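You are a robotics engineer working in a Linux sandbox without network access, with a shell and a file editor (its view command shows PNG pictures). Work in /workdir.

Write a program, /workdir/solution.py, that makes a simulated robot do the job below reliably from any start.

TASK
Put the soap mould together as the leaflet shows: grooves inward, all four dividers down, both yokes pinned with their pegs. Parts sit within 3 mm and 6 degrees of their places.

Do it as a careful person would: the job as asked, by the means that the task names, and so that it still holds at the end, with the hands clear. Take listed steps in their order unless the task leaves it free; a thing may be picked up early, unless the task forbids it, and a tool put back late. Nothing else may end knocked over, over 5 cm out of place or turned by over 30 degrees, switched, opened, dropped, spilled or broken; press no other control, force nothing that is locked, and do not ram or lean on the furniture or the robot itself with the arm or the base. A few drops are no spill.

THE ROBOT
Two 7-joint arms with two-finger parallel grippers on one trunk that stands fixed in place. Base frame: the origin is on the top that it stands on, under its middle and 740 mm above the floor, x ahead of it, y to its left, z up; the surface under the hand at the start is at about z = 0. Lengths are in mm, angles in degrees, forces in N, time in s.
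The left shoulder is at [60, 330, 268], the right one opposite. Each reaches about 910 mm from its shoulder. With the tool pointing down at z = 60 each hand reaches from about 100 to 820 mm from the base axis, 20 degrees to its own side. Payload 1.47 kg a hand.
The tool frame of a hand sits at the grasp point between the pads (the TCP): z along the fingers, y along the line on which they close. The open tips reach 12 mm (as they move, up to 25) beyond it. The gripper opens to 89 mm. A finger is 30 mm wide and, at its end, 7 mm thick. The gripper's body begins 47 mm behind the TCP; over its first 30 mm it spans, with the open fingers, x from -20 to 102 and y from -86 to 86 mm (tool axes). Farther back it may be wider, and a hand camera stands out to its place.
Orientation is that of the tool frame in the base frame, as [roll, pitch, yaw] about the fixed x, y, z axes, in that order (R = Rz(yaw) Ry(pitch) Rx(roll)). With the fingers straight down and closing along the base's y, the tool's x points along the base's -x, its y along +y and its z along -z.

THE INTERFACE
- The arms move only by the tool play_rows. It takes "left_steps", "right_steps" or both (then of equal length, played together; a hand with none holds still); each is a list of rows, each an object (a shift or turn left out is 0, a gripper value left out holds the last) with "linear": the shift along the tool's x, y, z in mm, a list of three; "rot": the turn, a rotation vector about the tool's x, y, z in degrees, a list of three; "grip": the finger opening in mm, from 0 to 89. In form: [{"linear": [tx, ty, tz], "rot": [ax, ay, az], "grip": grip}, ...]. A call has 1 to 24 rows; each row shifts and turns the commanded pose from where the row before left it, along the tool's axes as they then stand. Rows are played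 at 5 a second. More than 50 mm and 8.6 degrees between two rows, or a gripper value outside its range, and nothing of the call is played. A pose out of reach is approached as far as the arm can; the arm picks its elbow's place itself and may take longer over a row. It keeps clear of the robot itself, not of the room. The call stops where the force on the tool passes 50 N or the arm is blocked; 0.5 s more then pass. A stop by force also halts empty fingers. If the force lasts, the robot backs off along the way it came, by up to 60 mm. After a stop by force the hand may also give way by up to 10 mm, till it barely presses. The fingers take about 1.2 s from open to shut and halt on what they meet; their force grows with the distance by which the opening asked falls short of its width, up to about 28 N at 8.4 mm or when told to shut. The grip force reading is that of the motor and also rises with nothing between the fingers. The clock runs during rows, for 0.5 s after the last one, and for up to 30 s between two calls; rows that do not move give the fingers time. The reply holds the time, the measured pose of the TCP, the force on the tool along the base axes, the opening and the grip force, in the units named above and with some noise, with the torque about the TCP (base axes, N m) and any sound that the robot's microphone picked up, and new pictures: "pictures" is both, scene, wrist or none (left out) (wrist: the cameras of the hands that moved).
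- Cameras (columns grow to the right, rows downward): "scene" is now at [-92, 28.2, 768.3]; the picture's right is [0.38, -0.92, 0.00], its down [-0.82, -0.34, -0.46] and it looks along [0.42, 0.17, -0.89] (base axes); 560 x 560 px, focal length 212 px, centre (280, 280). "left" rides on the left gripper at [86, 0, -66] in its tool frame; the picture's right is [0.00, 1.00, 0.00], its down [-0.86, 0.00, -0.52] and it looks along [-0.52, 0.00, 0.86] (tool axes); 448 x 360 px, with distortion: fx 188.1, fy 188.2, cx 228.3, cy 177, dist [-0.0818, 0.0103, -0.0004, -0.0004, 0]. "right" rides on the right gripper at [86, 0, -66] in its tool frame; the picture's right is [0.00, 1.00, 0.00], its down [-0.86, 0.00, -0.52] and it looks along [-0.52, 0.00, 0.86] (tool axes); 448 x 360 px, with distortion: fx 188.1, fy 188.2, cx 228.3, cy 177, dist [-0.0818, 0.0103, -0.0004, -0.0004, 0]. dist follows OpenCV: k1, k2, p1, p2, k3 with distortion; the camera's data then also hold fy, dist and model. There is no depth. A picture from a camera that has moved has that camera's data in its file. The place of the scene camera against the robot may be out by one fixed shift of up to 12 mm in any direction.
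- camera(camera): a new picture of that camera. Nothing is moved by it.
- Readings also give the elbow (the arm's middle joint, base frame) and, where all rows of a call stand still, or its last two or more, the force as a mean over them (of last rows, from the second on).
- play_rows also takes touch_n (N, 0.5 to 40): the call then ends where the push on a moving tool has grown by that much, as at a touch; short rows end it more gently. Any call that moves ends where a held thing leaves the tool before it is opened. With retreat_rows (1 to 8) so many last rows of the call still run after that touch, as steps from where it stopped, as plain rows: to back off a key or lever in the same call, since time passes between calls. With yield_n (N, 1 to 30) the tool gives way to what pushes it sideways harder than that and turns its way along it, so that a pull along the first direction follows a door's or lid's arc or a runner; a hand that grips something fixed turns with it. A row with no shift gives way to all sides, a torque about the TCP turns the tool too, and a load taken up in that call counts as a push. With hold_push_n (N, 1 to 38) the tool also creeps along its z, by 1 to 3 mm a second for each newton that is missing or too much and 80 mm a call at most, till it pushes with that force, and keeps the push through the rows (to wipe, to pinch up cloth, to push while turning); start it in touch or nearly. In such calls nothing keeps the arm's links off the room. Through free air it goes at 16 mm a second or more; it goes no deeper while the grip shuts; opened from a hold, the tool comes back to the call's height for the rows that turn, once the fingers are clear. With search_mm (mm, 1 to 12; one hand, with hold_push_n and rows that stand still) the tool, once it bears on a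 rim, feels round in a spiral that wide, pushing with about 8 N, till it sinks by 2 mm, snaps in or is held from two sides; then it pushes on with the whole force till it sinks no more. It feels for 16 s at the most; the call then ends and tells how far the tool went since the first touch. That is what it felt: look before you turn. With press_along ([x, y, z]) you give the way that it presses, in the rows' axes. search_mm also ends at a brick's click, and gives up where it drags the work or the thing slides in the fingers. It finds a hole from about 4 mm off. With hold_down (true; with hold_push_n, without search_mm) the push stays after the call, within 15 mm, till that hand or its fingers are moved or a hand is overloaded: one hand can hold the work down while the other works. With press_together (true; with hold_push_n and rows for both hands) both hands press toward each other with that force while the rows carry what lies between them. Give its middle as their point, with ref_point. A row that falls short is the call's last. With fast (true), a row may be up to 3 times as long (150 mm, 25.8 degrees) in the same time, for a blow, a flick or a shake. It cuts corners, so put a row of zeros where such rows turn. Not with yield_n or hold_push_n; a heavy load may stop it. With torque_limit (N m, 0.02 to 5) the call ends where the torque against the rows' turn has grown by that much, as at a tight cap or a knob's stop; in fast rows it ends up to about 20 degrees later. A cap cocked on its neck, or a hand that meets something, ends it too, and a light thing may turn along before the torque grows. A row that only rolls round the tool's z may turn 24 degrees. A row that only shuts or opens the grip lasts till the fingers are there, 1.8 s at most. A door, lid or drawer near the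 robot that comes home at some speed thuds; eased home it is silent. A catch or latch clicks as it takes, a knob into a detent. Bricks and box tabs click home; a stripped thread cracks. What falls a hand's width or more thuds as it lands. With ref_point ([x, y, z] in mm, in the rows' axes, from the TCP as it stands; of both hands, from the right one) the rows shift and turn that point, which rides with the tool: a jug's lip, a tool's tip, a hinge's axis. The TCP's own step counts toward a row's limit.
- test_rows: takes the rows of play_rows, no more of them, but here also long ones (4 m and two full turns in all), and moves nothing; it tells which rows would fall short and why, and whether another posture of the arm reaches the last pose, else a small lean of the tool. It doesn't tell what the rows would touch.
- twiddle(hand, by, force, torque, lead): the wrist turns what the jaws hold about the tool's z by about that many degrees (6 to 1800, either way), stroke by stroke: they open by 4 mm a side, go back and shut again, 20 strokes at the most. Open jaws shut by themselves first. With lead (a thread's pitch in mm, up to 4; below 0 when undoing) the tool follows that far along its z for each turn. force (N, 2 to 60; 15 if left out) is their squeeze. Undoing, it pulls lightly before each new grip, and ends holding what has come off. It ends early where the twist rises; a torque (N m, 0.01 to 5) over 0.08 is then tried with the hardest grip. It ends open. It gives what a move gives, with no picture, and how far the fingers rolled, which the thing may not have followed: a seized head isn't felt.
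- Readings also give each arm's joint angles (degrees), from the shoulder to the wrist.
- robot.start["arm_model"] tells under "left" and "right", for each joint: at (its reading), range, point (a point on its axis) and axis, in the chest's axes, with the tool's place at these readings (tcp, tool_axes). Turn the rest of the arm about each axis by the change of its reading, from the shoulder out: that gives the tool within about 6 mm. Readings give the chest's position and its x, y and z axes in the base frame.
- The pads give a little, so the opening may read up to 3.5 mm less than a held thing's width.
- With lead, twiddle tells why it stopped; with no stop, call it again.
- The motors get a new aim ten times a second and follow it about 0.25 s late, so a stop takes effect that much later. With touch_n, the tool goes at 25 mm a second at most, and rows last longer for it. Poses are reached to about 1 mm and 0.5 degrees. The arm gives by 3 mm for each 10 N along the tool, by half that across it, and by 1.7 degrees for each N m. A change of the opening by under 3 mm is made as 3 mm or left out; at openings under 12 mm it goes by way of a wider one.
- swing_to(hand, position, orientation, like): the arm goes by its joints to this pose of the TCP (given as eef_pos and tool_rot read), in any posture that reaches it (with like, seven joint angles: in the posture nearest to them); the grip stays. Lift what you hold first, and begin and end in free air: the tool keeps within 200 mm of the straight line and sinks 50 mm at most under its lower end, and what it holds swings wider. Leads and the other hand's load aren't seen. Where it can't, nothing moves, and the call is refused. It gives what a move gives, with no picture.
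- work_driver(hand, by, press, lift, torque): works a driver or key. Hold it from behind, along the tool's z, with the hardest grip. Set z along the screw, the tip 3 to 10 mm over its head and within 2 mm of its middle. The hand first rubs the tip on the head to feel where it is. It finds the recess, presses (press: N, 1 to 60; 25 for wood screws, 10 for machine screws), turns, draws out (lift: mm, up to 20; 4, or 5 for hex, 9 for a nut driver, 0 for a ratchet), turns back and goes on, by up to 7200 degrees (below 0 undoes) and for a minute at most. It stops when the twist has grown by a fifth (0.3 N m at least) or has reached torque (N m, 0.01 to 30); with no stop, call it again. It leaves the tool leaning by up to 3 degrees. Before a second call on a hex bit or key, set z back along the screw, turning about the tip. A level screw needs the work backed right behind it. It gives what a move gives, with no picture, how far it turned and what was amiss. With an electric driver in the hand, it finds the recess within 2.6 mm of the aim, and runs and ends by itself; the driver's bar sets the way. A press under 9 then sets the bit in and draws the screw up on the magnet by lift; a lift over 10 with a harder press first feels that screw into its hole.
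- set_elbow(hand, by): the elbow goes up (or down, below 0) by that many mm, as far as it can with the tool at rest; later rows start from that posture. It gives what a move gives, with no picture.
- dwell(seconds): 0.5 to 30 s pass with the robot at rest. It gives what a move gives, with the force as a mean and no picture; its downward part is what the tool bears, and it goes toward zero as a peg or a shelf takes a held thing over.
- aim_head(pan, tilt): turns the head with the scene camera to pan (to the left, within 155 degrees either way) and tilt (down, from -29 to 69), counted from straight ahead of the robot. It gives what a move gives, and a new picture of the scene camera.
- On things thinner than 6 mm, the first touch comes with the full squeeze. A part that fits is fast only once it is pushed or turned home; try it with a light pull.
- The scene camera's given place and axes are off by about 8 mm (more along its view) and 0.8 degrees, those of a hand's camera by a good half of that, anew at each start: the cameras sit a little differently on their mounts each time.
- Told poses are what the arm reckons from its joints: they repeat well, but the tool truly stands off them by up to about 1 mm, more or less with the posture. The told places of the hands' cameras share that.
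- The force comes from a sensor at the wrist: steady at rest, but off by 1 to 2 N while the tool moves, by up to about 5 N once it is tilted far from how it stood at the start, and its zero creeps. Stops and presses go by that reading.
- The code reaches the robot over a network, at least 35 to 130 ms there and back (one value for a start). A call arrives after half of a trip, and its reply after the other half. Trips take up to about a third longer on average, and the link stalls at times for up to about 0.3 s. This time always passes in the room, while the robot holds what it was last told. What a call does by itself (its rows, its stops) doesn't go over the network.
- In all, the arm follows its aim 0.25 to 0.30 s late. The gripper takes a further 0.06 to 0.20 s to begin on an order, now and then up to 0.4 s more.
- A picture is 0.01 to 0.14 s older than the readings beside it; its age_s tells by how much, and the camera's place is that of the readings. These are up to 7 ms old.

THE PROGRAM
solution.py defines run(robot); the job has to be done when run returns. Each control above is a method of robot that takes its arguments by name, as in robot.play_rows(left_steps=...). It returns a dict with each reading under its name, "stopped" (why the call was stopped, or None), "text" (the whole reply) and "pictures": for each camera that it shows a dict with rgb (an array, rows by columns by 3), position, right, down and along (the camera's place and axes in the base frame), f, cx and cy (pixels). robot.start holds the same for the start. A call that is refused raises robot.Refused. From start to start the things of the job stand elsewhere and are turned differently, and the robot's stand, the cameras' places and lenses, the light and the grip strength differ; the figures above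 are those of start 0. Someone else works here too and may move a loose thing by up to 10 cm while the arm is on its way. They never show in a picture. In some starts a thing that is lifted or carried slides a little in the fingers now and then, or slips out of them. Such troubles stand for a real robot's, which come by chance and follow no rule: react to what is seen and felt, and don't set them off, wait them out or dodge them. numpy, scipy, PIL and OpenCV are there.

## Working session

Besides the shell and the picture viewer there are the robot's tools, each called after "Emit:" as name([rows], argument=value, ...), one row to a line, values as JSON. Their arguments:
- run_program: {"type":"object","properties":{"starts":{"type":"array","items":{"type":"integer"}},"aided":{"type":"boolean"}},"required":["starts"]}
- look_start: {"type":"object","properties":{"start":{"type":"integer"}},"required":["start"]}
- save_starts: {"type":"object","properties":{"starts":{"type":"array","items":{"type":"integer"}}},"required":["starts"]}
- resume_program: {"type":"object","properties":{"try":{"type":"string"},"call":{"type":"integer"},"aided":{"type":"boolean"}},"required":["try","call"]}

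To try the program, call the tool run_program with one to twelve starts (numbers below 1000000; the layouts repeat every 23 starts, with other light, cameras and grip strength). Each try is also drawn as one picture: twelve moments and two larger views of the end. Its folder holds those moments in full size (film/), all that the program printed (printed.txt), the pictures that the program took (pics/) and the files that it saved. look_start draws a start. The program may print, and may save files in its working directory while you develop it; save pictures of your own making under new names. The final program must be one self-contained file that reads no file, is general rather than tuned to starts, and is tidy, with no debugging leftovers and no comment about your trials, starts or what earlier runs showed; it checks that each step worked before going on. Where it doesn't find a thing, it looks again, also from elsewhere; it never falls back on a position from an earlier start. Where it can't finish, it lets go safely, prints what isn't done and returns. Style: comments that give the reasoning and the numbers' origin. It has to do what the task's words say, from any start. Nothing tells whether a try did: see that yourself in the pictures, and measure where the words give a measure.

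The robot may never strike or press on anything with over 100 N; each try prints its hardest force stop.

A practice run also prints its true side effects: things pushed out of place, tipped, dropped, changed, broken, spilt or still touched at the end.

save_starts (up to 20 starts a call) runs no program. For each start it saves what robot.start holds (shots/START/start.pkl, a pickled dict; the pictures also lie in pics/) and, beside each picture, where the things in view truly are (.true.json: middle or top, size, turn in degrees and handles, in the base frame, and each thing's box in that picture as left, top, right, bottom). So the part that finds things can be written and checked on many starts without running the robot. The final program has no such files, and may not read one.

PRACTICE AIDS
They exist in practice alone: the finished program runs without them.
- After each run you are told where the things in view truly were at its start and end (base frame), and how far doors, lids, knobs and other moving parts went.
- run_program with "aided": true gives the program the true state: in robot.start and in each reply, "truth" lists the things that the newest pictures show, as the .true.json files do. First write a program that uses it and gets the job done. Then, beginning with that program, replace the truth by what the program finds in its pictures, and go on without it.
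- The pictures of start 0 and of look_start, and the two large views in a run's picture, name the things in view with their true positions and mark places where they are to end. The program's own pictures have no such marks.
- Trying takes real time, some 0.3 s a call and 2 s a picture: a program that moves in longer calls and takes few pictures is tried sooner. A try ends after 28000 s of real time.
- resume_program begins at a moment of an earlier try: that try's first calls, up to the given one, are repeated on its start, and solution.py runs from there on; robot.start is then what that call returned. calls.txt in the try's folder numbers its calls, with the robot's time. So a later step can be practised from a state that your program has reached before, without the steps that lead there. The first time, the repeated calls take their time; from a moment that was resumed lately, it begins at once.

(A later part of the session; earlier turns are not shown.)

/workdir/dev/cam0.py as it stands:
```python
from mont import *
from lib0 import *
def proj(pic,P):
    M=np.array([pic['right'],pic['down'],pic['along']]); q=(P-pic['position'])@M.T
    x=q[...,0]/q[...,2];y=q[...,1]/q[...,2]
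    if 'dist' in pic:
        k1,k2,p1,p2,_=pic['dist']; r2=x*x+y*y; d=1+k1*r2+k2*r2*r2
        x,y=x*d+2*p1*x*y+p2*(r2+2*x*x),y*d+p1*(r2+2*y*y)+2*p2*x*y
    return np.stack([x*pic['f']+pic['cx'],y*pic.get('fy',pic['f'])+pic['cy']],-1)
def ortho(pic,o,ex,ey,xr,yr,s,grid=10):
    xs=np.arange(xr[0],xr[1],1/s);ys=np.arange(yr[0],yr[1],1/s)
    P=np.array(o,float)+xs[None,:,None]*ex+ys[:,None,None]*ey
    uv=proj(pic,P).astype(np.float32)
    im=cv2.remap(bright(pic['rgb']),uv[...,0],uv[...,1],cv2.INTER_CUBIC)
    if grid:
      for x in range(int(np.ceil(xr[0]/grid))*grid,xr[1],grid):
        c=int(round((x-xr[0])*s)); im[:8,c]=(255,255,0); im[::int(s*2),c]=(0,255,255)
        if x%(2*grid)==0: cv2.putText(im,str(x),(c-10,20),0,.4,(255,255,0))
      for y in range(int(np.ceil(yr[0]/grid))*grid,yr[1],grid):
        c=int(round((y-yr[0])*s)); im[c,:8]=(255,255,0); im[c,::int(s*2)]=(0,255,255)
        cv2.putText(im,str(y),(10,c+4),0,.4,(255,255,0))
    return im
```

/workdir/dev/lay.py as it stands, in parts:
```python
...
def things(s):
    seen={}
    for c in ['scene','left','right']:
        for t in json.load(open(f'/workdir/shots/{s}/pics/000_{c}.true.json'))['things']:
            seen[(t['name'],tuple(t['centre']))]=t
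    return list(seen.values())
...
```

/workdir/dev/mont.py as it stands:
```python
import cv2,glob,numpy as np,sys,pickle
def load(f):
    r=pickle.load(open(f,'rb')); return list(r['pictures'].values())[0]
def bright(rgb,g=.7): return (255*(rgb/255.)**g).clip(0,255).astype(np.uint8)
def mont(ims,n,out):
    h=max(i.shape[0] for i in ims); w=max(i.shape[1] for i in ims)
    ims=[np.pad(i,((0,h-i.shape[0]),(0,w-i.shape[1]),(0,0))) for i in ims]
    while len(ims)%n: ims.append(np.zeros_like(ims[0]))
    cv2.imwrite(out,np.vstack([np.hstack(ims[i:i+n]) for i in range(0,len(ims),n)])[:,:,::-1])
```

```bash
cd /workdir/dev; python3 -c "
from cam0 import *
ims=[]
for s in (17,1,5,12,9,20):
    d=pickle.load(open(f'../shots/{s}/start.pkl','rb'))
    im=ortho(d['pictures']['scene'],[0,0,0],np.array([0,-1.,0]),np.array([-1.,0,0]),(-1400,1200),(-1000,400),.3,200)
    cv2.putText(im,str(s),(60,60),0,1,(255,0,0),2)
    ims.append(im)
mont(ims,2,'a.png')
"; cd ..; grep -h "" /dev/null
```

```text
Traceback (most recent call last):
  File "<string>", line 6, in <module>
    im=ortho(d['pictures']['scene'],[0,0,0],np.array([0,-1.,0]),np.array([-1.,0,0]),(-1400,1200),(-1000,400),.3,200)
  File "/workdir/dev/cam0.py", line 17, in ortho
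    c=int(round((x-xr[0])*s)); im[:8,c]=(255,255,0); im[::int(s*2),c]=(0,255,255)
                                                     ~~^^^^^^^^^^^^^^
ValueError: slice step cannot be zero
```

View /workdir/dev/a.png

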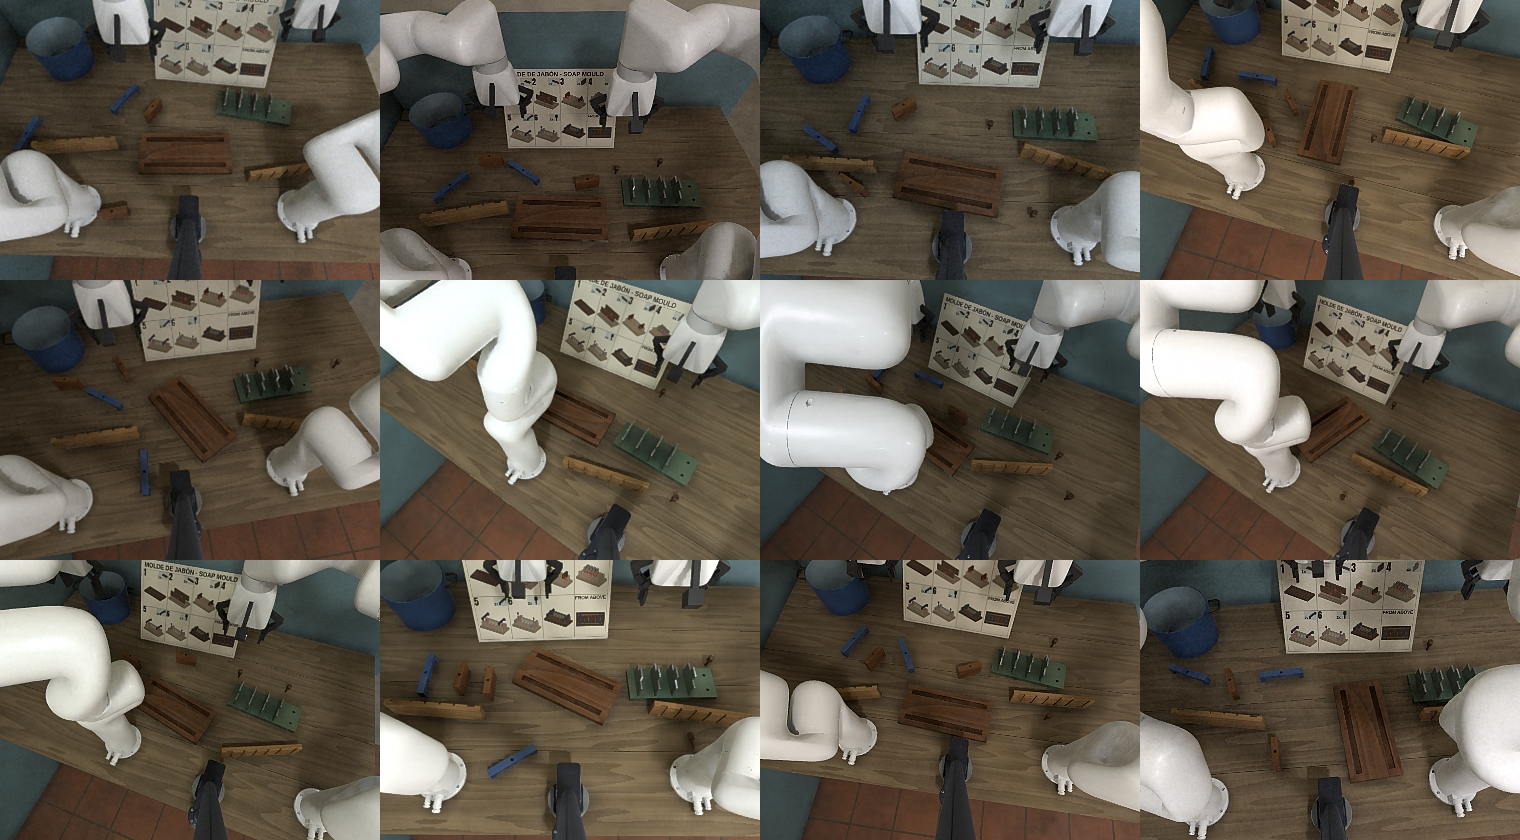

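```bash
cd /workdir/dev; sed -i 's/::int(s\*2)/::max(6,int(s*2))/g' cam0.py; python3 -c "
from cam0 import *
ims=[]
for s in (17,1,5,12):
    d=pickle.load(open(f'../shots/{s}/start.pkl','rb'))
    im=ortho(d['pictures']['scene'],[0,0,0],np.array([0,-1.,0]),np.array([-1.,0,0]),(-1400,1200),(-1000,400),.25,200)
    cv2.putText(im,str(s),(60,60),0,1,(255,0,0),2)
    ims.append(im)
mont(ims,2,'c.png')
"
```

```text
(no output)
```

View /workdir/dev/c.png

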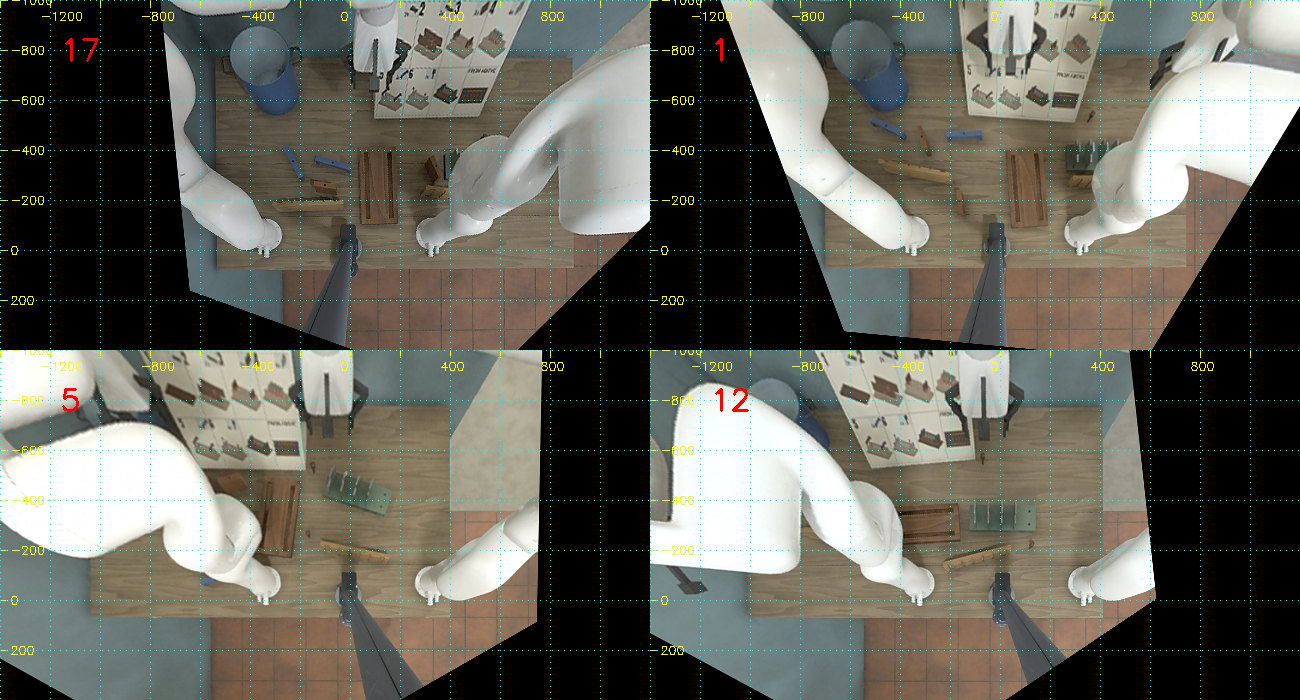

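```bash
mkdir -p /workdir/src; cd /workdir/src; cat > 10_geometry.py <<'E'
import itertools

import cv2
import numpy as np
from scipy import ndimage
from scipy.spatial.transform import Rotation

# ---------------------------------------------------------------- poses
# A pose is a 4 x 4 matrix. Lengths are in mm, angles in degrees, forces in N.


def pose(at=(0, 0, 0), turn=(0, 0, 0)):
    """The pose at a point, turned by a rotation vector."""
    T = np.eye(4)
    T[:3, :3] = Rotation.from_rotvec(np.radians(turn)).as_matrix()
    T[:3, 3] = at
    return T


def shift(x=0.0, y=0.0, z=0.0):
    return pose((x, y, z))


def spin(x=0.0, y=0.0, z=0.0):
    return pose(turn=(x, y, z))


def inv(T):
    out = np.eye(4)
    out[:3, :3] = T[:3, :3].T
    out[:3, 3] = -T[:3, :3].T @ T[:3, 3]
    return out


def apply(T, points):
    return np.asarray(points, float) @ T[:3, :3].T + T[:3, 3]


def turn_of(R):
    return np.degrees(Rotation.from_matrix(R[:3, :3]).as_rotvec())


def offset(T, T0):
    """Shift and turn that lead from T0 to T, in the axes that both are given in."""
    return np.r_[T[:3, 3] - T0[:3, 3], turn_of(T[:3, :3] @ T0[:3, :3].T)]


def moved(T, step):
    """T shifted and turned about its own origin: the reverse of offset."""
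    out = pose(T[:3, 3] + step[:3], step[3:])
    out[:3, :3] = out[:3, :3] @ T[:3, :3]
    return out


def yaw_of(T):
    return np.degrees(np.arctan2(T[1, 0], T[0, 0]))


def wrap(angle, period=360.0):
    return (angle + period / 2) % period - period / 2


def norm(v):
    return np.linalg.norm(v, axis=-1)


def box(x, y, z):
    """An upright box as its two corners; a single number stands for -it to +it."""
    return np.array([(-r, r) if np.isscalar(r) else sorted(r) for r in (x, y, z)], float).T


def corners(b):
    return np.array(list(itertools.product(*b.T)))
E
cat > 20_shapes.py <<'E'


class Shape:
    """A part as boxes less cut-outs, with the edges that a camera can see on it.

    Its origin is the middle of its underside, x runs along it and y through its thickness.
    """

    def __init__(self, name, solids, cuts=(), rings=(), rods=()):
        self.name, self.rods = name, rods
        self.bounds = np.array([np.min(solids, (0, 1)), np.max(solids, (0, 1))])
        self.size = self.bounds[1] - self.bounds[0]
        grid = [np.unique(np.array([*solids, *cuts])[:, :, k]) for k in range(3)]
        mids = np.stack(np.meshgrid(*[(g[1:] + g[:-1]) / 2 for g in grid], indexing='ij'), -1)
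        full = np.zeros(mids.shape[:3], bool)
        for blocks, value in ((solids, True), (cuts, False)):
            for b in blocks:
                full[((mids > b[0]) & (mids < b[1])).all(-1)] = value
        self.boxes = self._merge_cells(grid, full)
        edges = [] if rods else self._find_edges(grid, full)
        for x, y, z, radius in rings:
            a = np.linspace(0, 2 * np.pi, 13)
            # The chords' middles, where they are sampled, lie on the circle.
            r = radius / np.cos(a[1] / 2)
            rim = np.c_[x + r * np.cos(a), y + r * np.sin(a), np.full(13, z)]
            edges += list(zip(rim[:-1], rim[1:]))
        self.edges = np.array(edges)

    @staticmethod
    def _merge_cells(grid, full):
        left, boxes = full.copy(), []
        while left.any():
            lo = np.argwhere(left)[0]
            hi = lo + 1
            for k in (2, 1, 0):
                while hi[k] < full.shape[k]:
                    hi[k] += 1
                    if not full[tuple(map(slice, lo, hi))].all():
                        hi[k] -= 1
                        break
            left[tuple(map(slice, lo, hi))] = False
            boxes.append([[g[i] for g, i in zip(grid, end)] for end in (lo, hi)])
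        return np.array(boxes)

    @staticmethod
    def _find_edges(grid, full):
        """A grid line is an edge where one or three of the four cells round it are filled."""
        edges = []
        for k in range(3):
            a, b = (k + 1) % 3, (k + 2) % 3
            f = np.pad(full.transpose(k, a, b), 1).astype(int)
            odd = (f[:, 1:, 1:] + f[:, :-1, 1:] + f[:, 1:, :-1] + f[:, :-1, :-1]) % 2
            for i, j in np.argwhere(odd.any(0)):
                for run in np.flatnonzero(np.diff(odd[:, i, j])).reshape(-1, 2):
                    ends = np.zeros((2, 3))
                    ends[:, k], ends[:, a], ends[:, b] = grid[k][run], grid[a][i], grid[b][j]
                    edges.append(ends)
        return edges

    def edges_from(self, eye):
        """The edges, with the outlines of the round pieces as they show from a point."""
        edges = list(self.edges)
        for radius, z0, z1 in self.rods:
            a = np.arctan2(eye[1], eye[0])
            half = np.arccos(radius / max(norm(eye[:2]), radius))
            for b in (a - half, a + half):
                edges.append([[radius * np.cos(b), radius * np.sin(b), z] for z in (z0, z1)])
        return np.array(edges)
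E
cat > 30_fit.py <<'E'


# ---------------------------------------------------------------- pictures
class Camera:
    """What has been learnt about how a camera truly sits on its mount."""

    def __init__(self, sigma):
        self.error = np.zeros(len(sigma))       # shift and turn, in the camera's own axes
        self.sigma = np.array(sigma, float)


class View:
    """A picture, the pose it was taken from, and the hand in it."""

    def __init__(self, picture, camera, hand=None, opening=89.0):
        self.camera, self.hand, self.opening = camera, hand, opening
        self.rgb = picture['rgb'].astype(np.float32)
        axes = np.array([picture[k] for k in ('right', 'down', 'along')], float).T
        self.told = pose(picture['position'], turn_of(axes))
        self.tool = self.told @ inv(HAND_CAMERA)
        self.focal = np.array([picture['f'], picture.get('fy', picture['f'])], float)
        self.centre = np.array([picture['cx'], picture['cy']], float)
        self.dist = picture.get('dist', np.zeros(5))
        self.slack = np.zeros(6)                # how far the arm stood off its told pose

    @property
    def eye(self):
        error = self.camera.error[:6] + self.slack
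        return self.told @ pose(error[:3], error[3:])

    def pixels(self, q):
        """Where points, given in the camera's axes, show in the picture."""
        k1, k2, p1, p2 = self.dist[:4]
        e = np.r_[self.camera.error[6:], np.zeros(4)]
        k1 = k1 + e[3]
        depth = np.maximum(q[..., 2], 1e-3)
        x, y = np.clip(q[..., 0] / depth, -4, 4), np.clip(q[..., 1] / depth, -4, 4)
        r2 = x * x + y * y
        d = 1 + k1 * r2 + k2 * r2 * r2
        u = x * d + 2 * p1 * x * y + p2 * (r2 + 2 * x * x)
        v = y * d + 2 * p2 * x * y + p1 * (r2 + 2 * y * y)
        return np.stack([u, v], -1) * (self.focal + e[0]) + self.centre + e[1:3]

    def project(self, points):
        return self.pixels(apply(inv(self.eye), points))

    def inside(self, uv, margin=3):
        h, w = self.rgb.shape[:2]
        return ((uv > margin) & (uv < (w - 1 - margin, h - 1 - margin))).all(-1)

    def blockers(self):
        return [(self.tool, gripper_boxes(self.opening))] if self.hand else []


def sample(image, uv):
    flat = uv.reshape(-1, 2).astype(np.float32)
    count = len(flat)
    flat = np.pad(flat, ((0, 1024 - count % 1024), (0, 0))).reshape(-1, 1024, 2)
    out = cv2.remap(image, flat, None, cv2.INTER_LINEAR, borderMode=cv2.BORDER_REPLICATE)
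    return out.reshape(-1, *image.shape[2:])[:count].reshape(*uv.shape[:-1], *image.shape[2:])


def hidden(eye, points, blockers):
    """Which points lie behind one of the boxes, as seen from the eye."""
    out = np.zeros(len(points), bool)
    for T, boxes in blockers:
        back = inv(T)
        start = apply(back, eye)
        ray = (apply(back, points) - start)[:, None] + 1e-9
        # The boxes are shrunk a little so that they do not hide their own edges.
        t0, t1 = (boxes[:, 0] + 0.05 - start) / ray, (boxes[:, 1] - 0.05 - start) / ray
        enter, leave = np.minimum(t0, t1).max(-1), np.maximum(t0, t1).min(-1)
        out |= ((enter < leave) & (enter < 1) & (enter > 0)).any(-1)
    return out


# ---------------------------------------------------------------- fitting shapes to pictures
class Body:
    """A thing with a pose: on the table (no parent), on another body, or in a hand."""

    def __init__(self, shape, T, sigma, parent=None):
        self.shape = shape
        self.put(T, sigma, parent)

    def put(self, T, sigma, parent=None):
        """Expect it at T, to within sigma (three shifts, three turns), in its parent's axes."""
        self.T, self.expected, self.sigma, self.parent = T, T, np.array(sigma, float), parent

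    def frame(self, view=None):
        if self.parent is None:
            return np.eye(4)
        if isinstance(self.parent, Body):
            return self.parent.world(view)
        return view.eye @ inv(HAND_CAMERA @ pose(view.camera.error[:3], view.camera.error[3:6]))

    def world(self, view=None):
        return self.frame(view) @ self.T


class Edges:
    """Points on a body's edges that a view shows, and where the picture has those edges."""

    def __init__(self, view, body, blockers, step=7.0):
        self.view, self.body = view, body
        T = body.world(view)
        to_camera = inv(view.eye) @ T
        ends = body.shape.edges_from(inv(to_camera)[:3, 3])
        lengths = norm(ends[:, 1] - ends[:, 0])
        # Cut the edges into pieces of about `step` pixels at their nearest.
        nearest = np.maximum(norm(apply(to_camera, ends.mean(1))) - lengths / 4, 50)
        counts = np.ceil(lengths * view.focal[0] / nearest / step).astype(int)
        edge = np.repeat(np.arange(len(ends)), counts)
        along = np.concatenate([(np.arange(n) + 0.5) / n for n in counts])
        run = (ends[:, 1] - ends[:, 0])[edge]
        points = ends[edge, 0] + run * along[:, None]
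        piece = run / counts[edge, None]
        uv = view.pixels(apply(to_camera, points))
        span = (view.pixels(apply(to_camera, points + piece / 2)) - uv) * 2
        keep = view.inside(uv) & (apply(to_camera, points)[:, 2] > 15) & (norm(span) > 0.8)
        keep[keep] = ~hidden(view.eye[:3, 3], apply(T, points[keep]), blockers)
        self.points, self.uv, self.span, self.edge = points[keep], uv[keep], span[keep], edge[keep]
        self.along = along[keep]
        self.length = norm(self.span)
        self.normal = self.span[:, ::-1] * (1, -1) / self.length[:, None]

    def gaps(self, others):
        """Pixels from each point to the next edge beside it."""
        uv, normal, length = (np.concatenate([getattr(e, k) for e in others])
                              for k in ('uv', 'normal', 'length'))
        own = np.concatenate([e.edge if e is self else -np.ones(len(e.edge)) for e in others])
        tangent = self.span / self.length[:, None]
        across = np.abs(self.normal @ uv.T - (self.normal * self.uv).sum(1)[:, None])
        along = np.abs(tangent @ uv.T - (tangent * self.uv).sum(1)[:, None])
        beside = ((along < length / 2 + 0.2) & (np.abs(self.normal @ normal.T) > 0.8)
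                  & (self.edge[:, None] != own))
        return np.where(beside, across, 99).min(1, initial=99)

    def measure(self, reach, others):
        """Look up to `reach` pixels to both sides for the clearest change of colour."""
        steps = np.arange(-2 * reach - 3, 2 * reach + 3.5) / 2
        uv = (self.uv[:, None, None] + self.normal[:, None, None] * steps[:, None, None]
              + self.span[:, None, None] * np.linspace(-0.35, 0.35, 5)[:, None])
        profile = sample(self.view.rgb, uv).mean(2)
        level = profile.mean((1, 2))[:, None] + 25
        change = profile[:, 3:] + profile[:, 2:-1] - profile[:, 1:-2] - profile[:, :-3]
        steps = steps[:-3] + 0.75
        # Shadows change the brightness only, so a change of hue counts for more.
        hue = profile.mean(1, keepdims=True) + 1
        hue /= norm(hue)[..., None]
        bright = (change * hue).sum(-1)
        strength = np.sqrt(bright ** 2 + 4 * norm(change - bright[..., None] * hue) ** 2) / level
        mid = strength[:, 1:-1]
        peaks = np.where((mid >= strength[:, :-2]) & (mid >= strength[:, 2:]), mid, 0)
        rank = np.minimum(peaks, 0.4 + peaks / 10) * np.exp(-(steps[1:-1] / reach) ** 2)
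        rows, best = np.arange(len(rank)), rank.argmax(1)
        a, b, c = (strength[rows, best + k] for k in range(3))
        self.found = steps[best + 1] + np.clip((a - c) / (a - 2 * b + c - 1e-9), -1, 1) / 4
        self.strength = peaks[rows, best]
        # Edges under 3 pixels apart blur into each other; faint ones drown in the grain.
        self.apart = np.clip((self.gaps(others) - 1.5) / 2, 0.03, 1)
        self.weight = (self.apart * np.clip(self.length / 6, 0, 1)
                       * np.clip((self.strength - 0.08) / 0.3, 0, 1))

    def residual(self):
        q = apply(inv(self.view.eye) @ self.body.world(self.view), self.points)
        return ((self.view.pixels(q) - self.uv) * self.normal).sum(1) - self.found, q


def trace(view, bodies, scenery, reach):
    blockers = view.blockers() + [(b.world(view), b.shape.boxes) for b in {*bodies, *scenery}]
    traces = [e for e in (Edges(view, b, blockers) for b in bodies) if len(e.uv)]
    for e in traces:
        e.measure(reach, traces)
    return traces


def fit(views, bodies, scenery=(), reaches=(4, 3, 2, 2), calibrate=False):
    """Move the bodies till their edges lie on the pictures' edges (robust Gauss-Newton).

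    With `calibrate` the cameras' mounts are fitted too. Returns the edges as last measured.
    """
    cameras = list({v.camera: 0 for v in views}) if calibrate else []
    loose = views if len(views) > 1 else []
    sigma = np.concatenate([b.sigma for b in bodies] + [c.sigma for c in cameras]
                           + [ARM_SLACK for _ in loose])
    sizes = [6] * len(bodies) + [len(c.sigma) for c in cameras] + [6] * len(loose)
    slots = {key: np.arange(end - n, end) for key, n, end
             in zip([*bodies, *cameras, *loose], sizes, np.cumsum(sizes))}
    traces = []
    for reach in reaches:
        traces = [e for view in views for e in trace(view, bodies, scenery, reach)]
        for cut in (1.5 * reach, reach, 0.6 * reach):
            state = np.concatenate([offset(b.T, b.expected) for b in bodies]
                                   + [c.error for c in cameras] + [v.slack for v in loose])
            H, g = np.diag(sigma ** -2.0), state / sigma ** 2
            for e in traces:
                r, q = e.residual()
                columns, J = jacobian(e, q, slots)
                w = e.weight * np.clip(1 - (r / cut) ** 2, 0, 1) ** 2 / EDGE_NOISE ** 2
                H[np.ix_(columns, columns)] += J.T @ (J * w[:, None])
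                g[columns] += J.T @ (r * w)
            step = -np.linalg.solve(H, g)
            for b in bodies:
                b.T = moved(b.T, step[slots[b]])
            for c in cameras:
                c.error = c.error + step[slots[c]]
            for v in loose:
                v.slack = v.slack + step[slots[v]]
    spread = np.sqrt(np.diag(np.linalg.inv(H)))
    for key in [*bodies, *cameras]:
        key.spread = spread[slots[key]]
    return traces


def jacobian(e, q, slots):
    """How the edge points' residuals change with the unknowns that they depend on."""
    view = e.view
    here = view.pixels(q)
    slope = np.stack([((view.pixels(q + d) - here) * e.normal).sum(1) / 0.01
                      for d in np.eye(3) * 0.01], 1)
    blocks, body, eye = {}, e.body, inv(view.eye)
    while isinstance(body, Body):
        frame = eye @ body.frame(view)
        arm = q - apply(frame, body.T[:3, 3])
        blocks[body] = np.c_[slope @ frame[:3, :3], np.radians(np.cross(arm, slope)) @ frame[:3, :3]]
        body = body.parent
    blocks[view.camera] = -np.c_[slope, np.radians(np.cross(q, slope))]
    if body is None:
        blocks[view] = blocks[view.camera]
    if len(view.camera.sigma) > 6:
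        xy = q[:, :2] / q[:, 2:]
        rad = (xy * e.normal).sum(1)
        blocks[view.camera] = np.c_[blocks[view.camera], rad, e.normal, rad * (xy ** 2).sum(1) * view.focal[0]]
    keys = [k for k in blocks if k in slots]
    return np.concatenate([slots[k] for k in keys]), np.hstack([blocks[k] for k in keys])
E
cd ../dev; cat > ba0.py <<'E'
import sys
from mont import *
for f in ('10_geometry','20_shapes','30_fit'): exec(open(f'/workdir/src/{f}.py').read())
HAND_CAMERA=np.eye(4);HAND_CAMERA[:3,:3]=np.array([[0,1,0],[-.8563,0,-.5165],[-.5165,0,.8563]]).T;HAND_CAMERA[:3,3]=(86,0,-66)
ARM_SLACK=np.array([.4,.4,.4,.05,.05,.05]);EDGE_NOISE=.4
def gripper_boxes(o):
    return np.array([box(18,(s*(o/2-2),s*(o/2+16)),(-35,16)) for s in(1,-1)]+[box(24,(s*(o/2),s*90),(-60,-18)) for s in(1,-1)]+[box((-20,45),90,(-120,-44))])
def shapes(d):
    S={}
    S['mould base']=Shape('base',[box(150,72,(0,20))],[box(d['pl'],(s*d['pi'],s*d['po']),(d['pz'],20)) for s in(1,-1)])
    S['grooved side']=Shape('side',[box(130,8,(0,66))],[box((s*x-w,s*x+w),(-8,-8+d['gd']),(0,66)) for s in(1,-1) for x,w in((d['x1'],d['gw']),(d['x2'],d['gw']),(d['x3'],d['ew']))])
    S['end block']=Shape('end',[box(d['el'],9,(0,d['eh']))],rings=[(0,0,d['eh'],d['er'])])
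    S['blue yoke']=Shape('yoke',[box(d['yl'],10,(0,30))],[box(d['yi'],10,(0,d['yz']))],rings=[(0,0,30,d['yr'])])
    S['divider']=Shape('div',[box(d['dl'],d['dt'],(0,d['dh'])),box(d['tw'],d['dt'],(d['dh'],d['th']))])
    S['divider holder']=Shape('holder',[box(130,50,(0,18))],rings=[(d['hx'],s*d['hy'],18,d['hr']) for s in(1,-1)])
    a=d['sr']*.7
    S['locking peg']=Shape('peg',[box(a,a,(0,d['sz'])),box(6.3,6.3,(d['sz'],49))],rings=[(0,0,d['hz'],9),(0,0,d['sz'],9),(0,0,0,d['sr'])],rods=[(d['sr'],0,d['sz']),(9,d['sz'],d['hz'])])
    return S
D=dict(pl=130.5,pi=36.6,po=53.4,pz=10,gd=5,x1=20,x2=60,x3=104,gw=3,ew=9.5,el=41.5,eh=57,er=4.3,yl=68,yi=54,yz=16,yr=4.3,dl=41.5,dt=2.5,dh=56,tw=15,th=76,hx=105,hy=25,hr=4.3,sr=3.6,sz=28,hz=47)
TABLE=(5,5,.05,.02,.02,3)
def make_bodies(truth,S):
    B=[]
    for t in truth:
        if t['name'] in S:
            y=t['yaw']+(90 if t['name'] in('end block','blue yoke','divider') else 0)
            b=Body(S[t['name']],pose(t['centre'][:2]+[t['foot_top_z'][0]],(0,0,y)),(.5,.5,.05,.02,.02,.5) if t['name']!='divider' else (.5,.5,.05,.5,.5,.5));b.key=t['name'];B.append(b)
    return B
def draw(view,traces,s=3,crop=None):
    im=cv2.resize(bright(view.rgb),None,fx=s,fy=s,interpolation=cv2.INTER_CUBIC)
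    for e in traces:
        if e.view is not view: continue
        r,q=e.residual();uv=view.pixels(q)
        for p,sp,rr,w in zip(uv,e.span,r,e.weight):
            c=(0,255,0) if abs(rr)<.7 else (255,0,0)
            if w<.1:c=(0,200,255)
            a=((p-sp*.15+.5)*s-.5)*16;b=((p+sp*.15+.5)*s-.5)*16
            cv2.line(im,tuple(a.astype(int).tolist()),tuple(b.astype(int).tolist()),c,1,cv2.LINE_AA,4)
    return im
if __name__=='__main__':
    import time
    from lay import things
    np.set_printoptions(precision=2,suppress=True,linewidth=150)
    tr=things(1)+[dict(name='locking peg',centre=[163,-462,25],yaw=0,foot_top_z=[0,49])]
    S=shapes(D);B=make_bodies(tr,S)
    cams={h:Camera([5,5,5,.5,.5,.5,3,3,3,.01]) for h in('left','right')}
    V=[]
    for f in sorted(glob.glob('../runs/005_start1/snap*.pkl')):
        h='left' if 'left' in f else 'right'; V.append(View(load(f),cams[h],h))
    cams['right'].error[:3]=(-4,0,8)
    t=time.time()
    T=fit(V,B,reaches=(12,10,8,6,5,4,3,2,2),calibrate=True);print(time.time()-t)
    for h,c in cams.items(): print(h,c.error,c.spread)
    for b in B: print(b.key,offset(b.T,b.expected))
    for v in V: print(v.slack,end=' ')
    r=np.concatenate([e.residual()[0] for e in T]);w=np.concatenate([e.weight for e in T]);print('mad',np.median(np.abs(r[w>.5])))
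    mont([draw(V[i],T,2)[:560] for i in (2,6,15,20)],2,'a.png')
    pickle.dump((V,B,cams),open('ba0.pkl','wb'))
E
python3 ba0.py
```

```text
5.744885444641113
left [ 3.88  0.58 -3.94 -0.64 -0.22 -0.3   0.58 -0.53  0.88 -0.  ] [0.18 0.17 0.2  0.04 0.03 0.02 0.15 0.16 0.19 0.  ]
right [ 4.86 -1.01  8.72 -0.58 -0.28 -0.27  0.93 -1.06 -0.21 -0.  ] [0.17 0.17 0.22 0.05 0.03 0.03 0.15 0.16 0.2  0.  ]
mould base [-0.41 -0.11  0.09 -0.02 -0.01  0.31]
grooved side [-0.13  0.34  0.03 -0.    0.    0.36]
end block [-0.28 -0.46 -0.08  0.01 -0.   -0.27]
blue yoke [ 0.63  0.04  0.04  0.01 -0.01 -0.45]
grooved side [-0.3  -1.07 -0.07 -0.01 -0.03 -0.13]
end block [-0.31 -0.24 -0.01  0.   -0.    0.51]
blue yoke [ 0.47  0.68 -0.01  0.01 -0.   -0.27]
locking peg [ 0.63 -0.25 -0.01  0.   -0.   -0.01]
divider [ 0.1  -0.36  0.   -0.08 -0.07 -0.33]
divider [ 0.51 -0.41 -0.02 -0.25  0.27 -0.16]
divider [ 0.39 -0.43  0.04 -0.34 -0.1  -0.29]
divider [ 0.79 -0.34 -0.02 -0.2  -0.41 -0.44]
divider holder [ 0.44 -0.15 -0.01 -0.05  0.01 -0.39]
locking peg [-0.17 -0.29 -0.    0.    0.    0.  ]
[-0.43  0.41 -0.34  0.01  0.05 -0.02] [-0.03  0.24  0.67 -0.09 -0.14  0.02] [1.14 0.62 0.96 0.04 0.07 0.05] [-2.85 -1.25 -0.05  0.01 -0.1   0.05] [ 0.3   0.31  0.   -0.05 -0.05 -0.01] [-0.08  0.1   0.67  0.01 -0.03 -0.  ] [ 0.69  0.19  0.48 -0.03  0.04 -0.04] [ 0.23  0.62 -0.19  0.    0.03  0.01] [ 0.09 -0.38 -1.1   0.02  0.04 -0.15] [-0.11 -0.01  0.21  0.06  0.01  0.01] [ 0.29 -0.39 -0.71 -0.03  0.1  -0.02] [ 0.34 -0.28 -0.42  0.03 -0.01  0.04] [ 0.44 -0.19 -0.21  0.01 -0.    0.06] [ 0.76  0.33  1.38 -0.06  0.09  0.03] [ 1.11  0.39  1.46 -0.06 -0.05 -0.01] [ 0.38 -0.2   1.52 -0.04  0.14 -0.04] [ 0.36  0.43  1.49 -0.02  0.17 -0.02] [ 0.68  1.14  0.12 -0.03  0.02  0.  ] [-4.16 -2.98 -3.79  0.3  -0.29 -0.06] [ 0.78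  0.06  1.19 -0.02  0.05  0.07] [ 0.53 -0.1   1.11  0.09  0.28  0.11] [-0.42  0.94 -4.43 -0.15 -0.41 -0.08] mad 0.22936724224523106
```

View /workdir/dev/a.png

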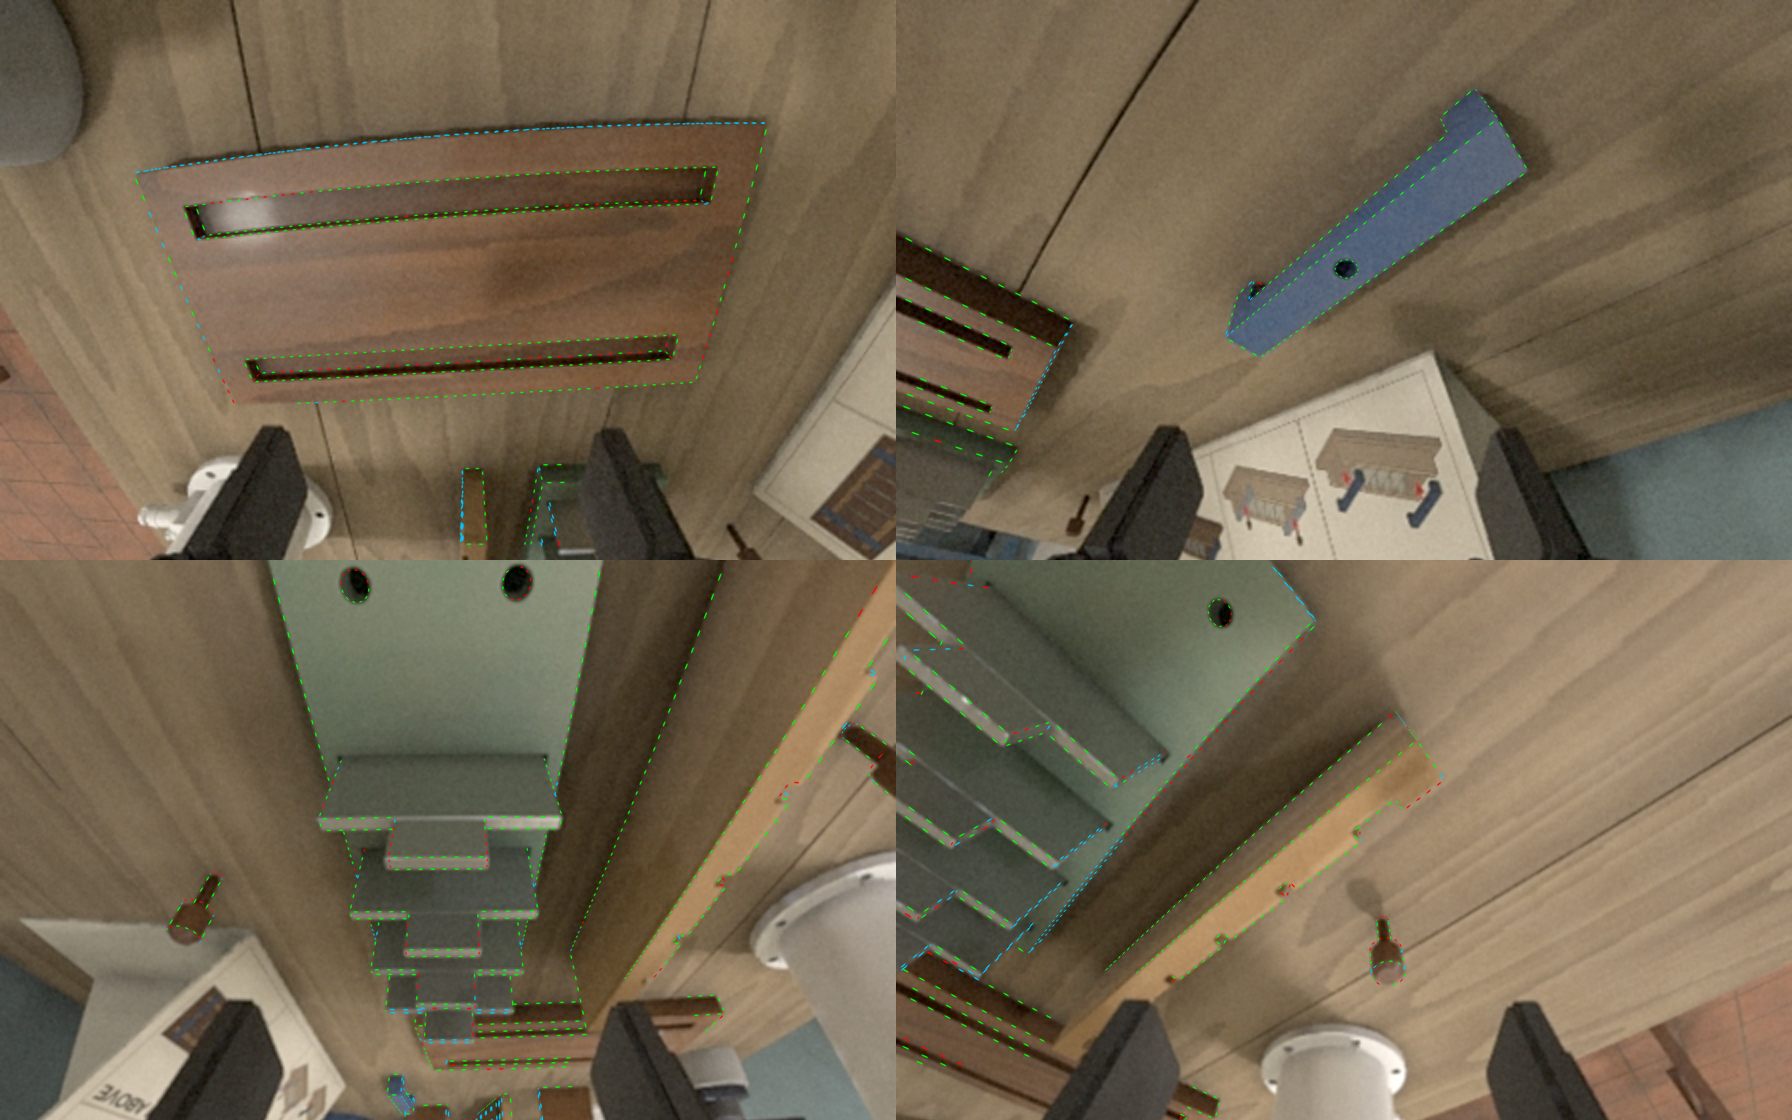

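```bash
cd /workdir/dev; sed -i "s/self.centre = np.array(\[picture\['cx'\], picture\['cy'\]\], float)/self.centre = np.array([picture['cx'], picture['cy']]) - 0.5   # told from the pixels' corner/" ../src/30_fit.py; cat > ba1.py <<'E'
from ba0 import *
from lay import things
np.set_printoptions(precision=2,suppress=True,linewidth=150)
def dimfit(T,D,B,rng=.4):
    S=shapes(D);keys=list(D)
    Ss={k:shapes({**D,k:D[k]+.05}) for k in keys}
    H=np.eye(len(keys))/2**2;g=np.zeros(len(keys))
    for e in T:
        r,q=e.residual();v=e.view;M=inv(v.eye)@e.body.world(v);J=np.zeros((len(r),len(keys)))
        eye=inv(M)[:3,3]
        E0=S[e.body.key].edges_from(eye)
        for j,k in enumerate(keys):
            E=Ss[k][e.body.key].edges_from(eye)
            if E.shape!=E0.shape or np.allclose(E,E0):continue
            P=E[e.edge,0]+(E[e.edge,1]-E[e.edge,0])*e.along[:,None]
            J[:,j]=((v.pixels(apply(M,P))-v.pixels(q))*e.normal).sum(1)/.05
        w=e.weight*np.clip(1-(r/2.)**2,0,1)**2/rng**2
        H+=J.T@(J*w[:,None]);g+=J.T@(r*w)
    st=-np.linalg.solve(H,g);sd=np.sqrt(np.diag(np.linalg.inv(H)))
    D={k:D[k]+s for k,s in zip(keys,st)}
    S=shapes(D)
    for b in B:b.shape=S[b.key]
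    return D,dict(zip(keys,sd))
if __name__=='__main__':
    tr=things(1)+[dict(name='locking peg',centre=[163,-462,25],yaw=0,foot_top_z=[0,49])]
    S=shapes(D);B=make_bodies(tr,S)
    cams={h:Camera([5,5,5,.5,.5,.5,3,3,3,.01]) for h in('left','right')}
    V=[]
    for f in sorted(glob.glob('../runs/005_start1/snap*.pkl')):
        h='left' if 'left' in f else 'right'; V.append(View(load(f),cams[h],h))
    cams['left'].error[:6]=(3.9,.6,-4,-.7,-.2,-.3);cams['right'].error[:6]=(5,-1,9.5,-.5,-.2,-.3)
    for i in range(8):
        T=fit(V,B,reaches=(3,2),calibrate=True)
        D,sd=dimfit(T,D,B)
    for h,c in cams.items(): print(h,c.error,c.spread)
    for k in D: print(k,'%.2f+-%.2f'%(D[k],sd[k]),end='; ')
    print();print(np.array([v.slack for v in V]))
    r=np.concatenate([e.residual()[0] for e in T]);w=np.concatenate([e.weight for e in T]);print('mad',np.median(np.abs(r[w>.5])))
    mont([draw(V[17],T,8)[500:1200,1450:2100],draw(V[5],T,8)[500:1200,1000:1700]],2,'a.png')
E
python3 ba1.py
```

```text
left [ 4.7  -0.02 -3.77 -0.49 -0.24 -0.29  0.25  0.07  0.4  -0.  ] [0.18 0.16 0.19 0.04 0.03 0.02 0.15 0.15 0.17 0.  ]
right [ 5.51 -0.98  9.9  -0.66  0.05 -0.2   0.97 -0.01  0.59 -0.  ] [0.16 0.16 0.21 0.04 0.03 0.03 0.14 0.13 0.17 0.  ]
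pl 130.60+-0.07; pi 36.93+-0.03; po 54.03+-0.02; pz 11.25+-0.06; gd 5.28+-0.03; x1 19.61+-0.03; x2 58.63+-0.04; x3 104.27+-0.05; gw 3.29+-0.03; ew 9.85+-0.05; el 41.51+-0.04; eh 56.44+-0.04; er 4.31+-0.06; yl 68.05+-0.04; yi 54.06+-0.10; yz 16.33+-0.07; yr 4.42+-0.06; dl 41.71+-0.04; dt 2.53+-0.01; dh 55.77+-0.03; tw 15.69+-0.04; th 76.00+-0.04; hx 105.14+-0.05; hy 25.05+-0.05; hr 4.63+-0.04; sr 3.31+-0.06; sz 30.00+-0.13; hz 45.63+-0.11; 
[[ 0.04 -0.04 -0.43  0.01 -0.03 -0.02]
 [-0.42  0.07 -0.46  0.02 -0.03 -0.02]
 [ 0.07  0.07 -0.14 -0.01  0.04  0.02]
 [ 0.1   0.17  0.14 -0.04 -0.01  0.02]
 [ 0.05  0.18  0.19 -0.01 -0.04 -0.01]
 [-0.26  0.11  0.51  0.01 -0.03 -0.06]
 [ 0.22 -0.1   0.38 -0.02  0.01 -0.03]
 [-0.02  0.47 -0.02  0.    0.02  0.03]
 [-0.09 -0.07 -0.13  0.    0.   -0.02]
 [-0.22  0.01  0.23  0.03  0.02 -0.04]
 [ 0.36 -0.61 -0.35 -0.03  0.06  0.  ]
 [ 0.25 -0.25 -0.13  0.05 -0.02  0.06]
 [-0.06 -0.    0.19 -0.02  0.    0.06]
 [-0.19  0.06 -0.02  0.02 -0.    0.01]
 [-0.06  0.06  0.24  0.03 -0.08 -0.02]
 [-0.01 -0.4   0.24 -0.05  0.01 -0.  ]
 [-0.22  0.13  0.02  0.01  0.05 -0.01]
 [-0.02  0.2  -0.29  0.    0.    0.  ]
 [ 0.15  0.03  0.33 -0.05  0.01 -0.02]
 [-0.18 -0.12 -0.    0.04 -0.02  0.03]
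 [ 0.32 -0.16 -0.13 -0.01  0.04 -0.01]
 [ 0.23  0.2  -0.33  0.    0.    0.02]]
mad 0.1717928950335728
```

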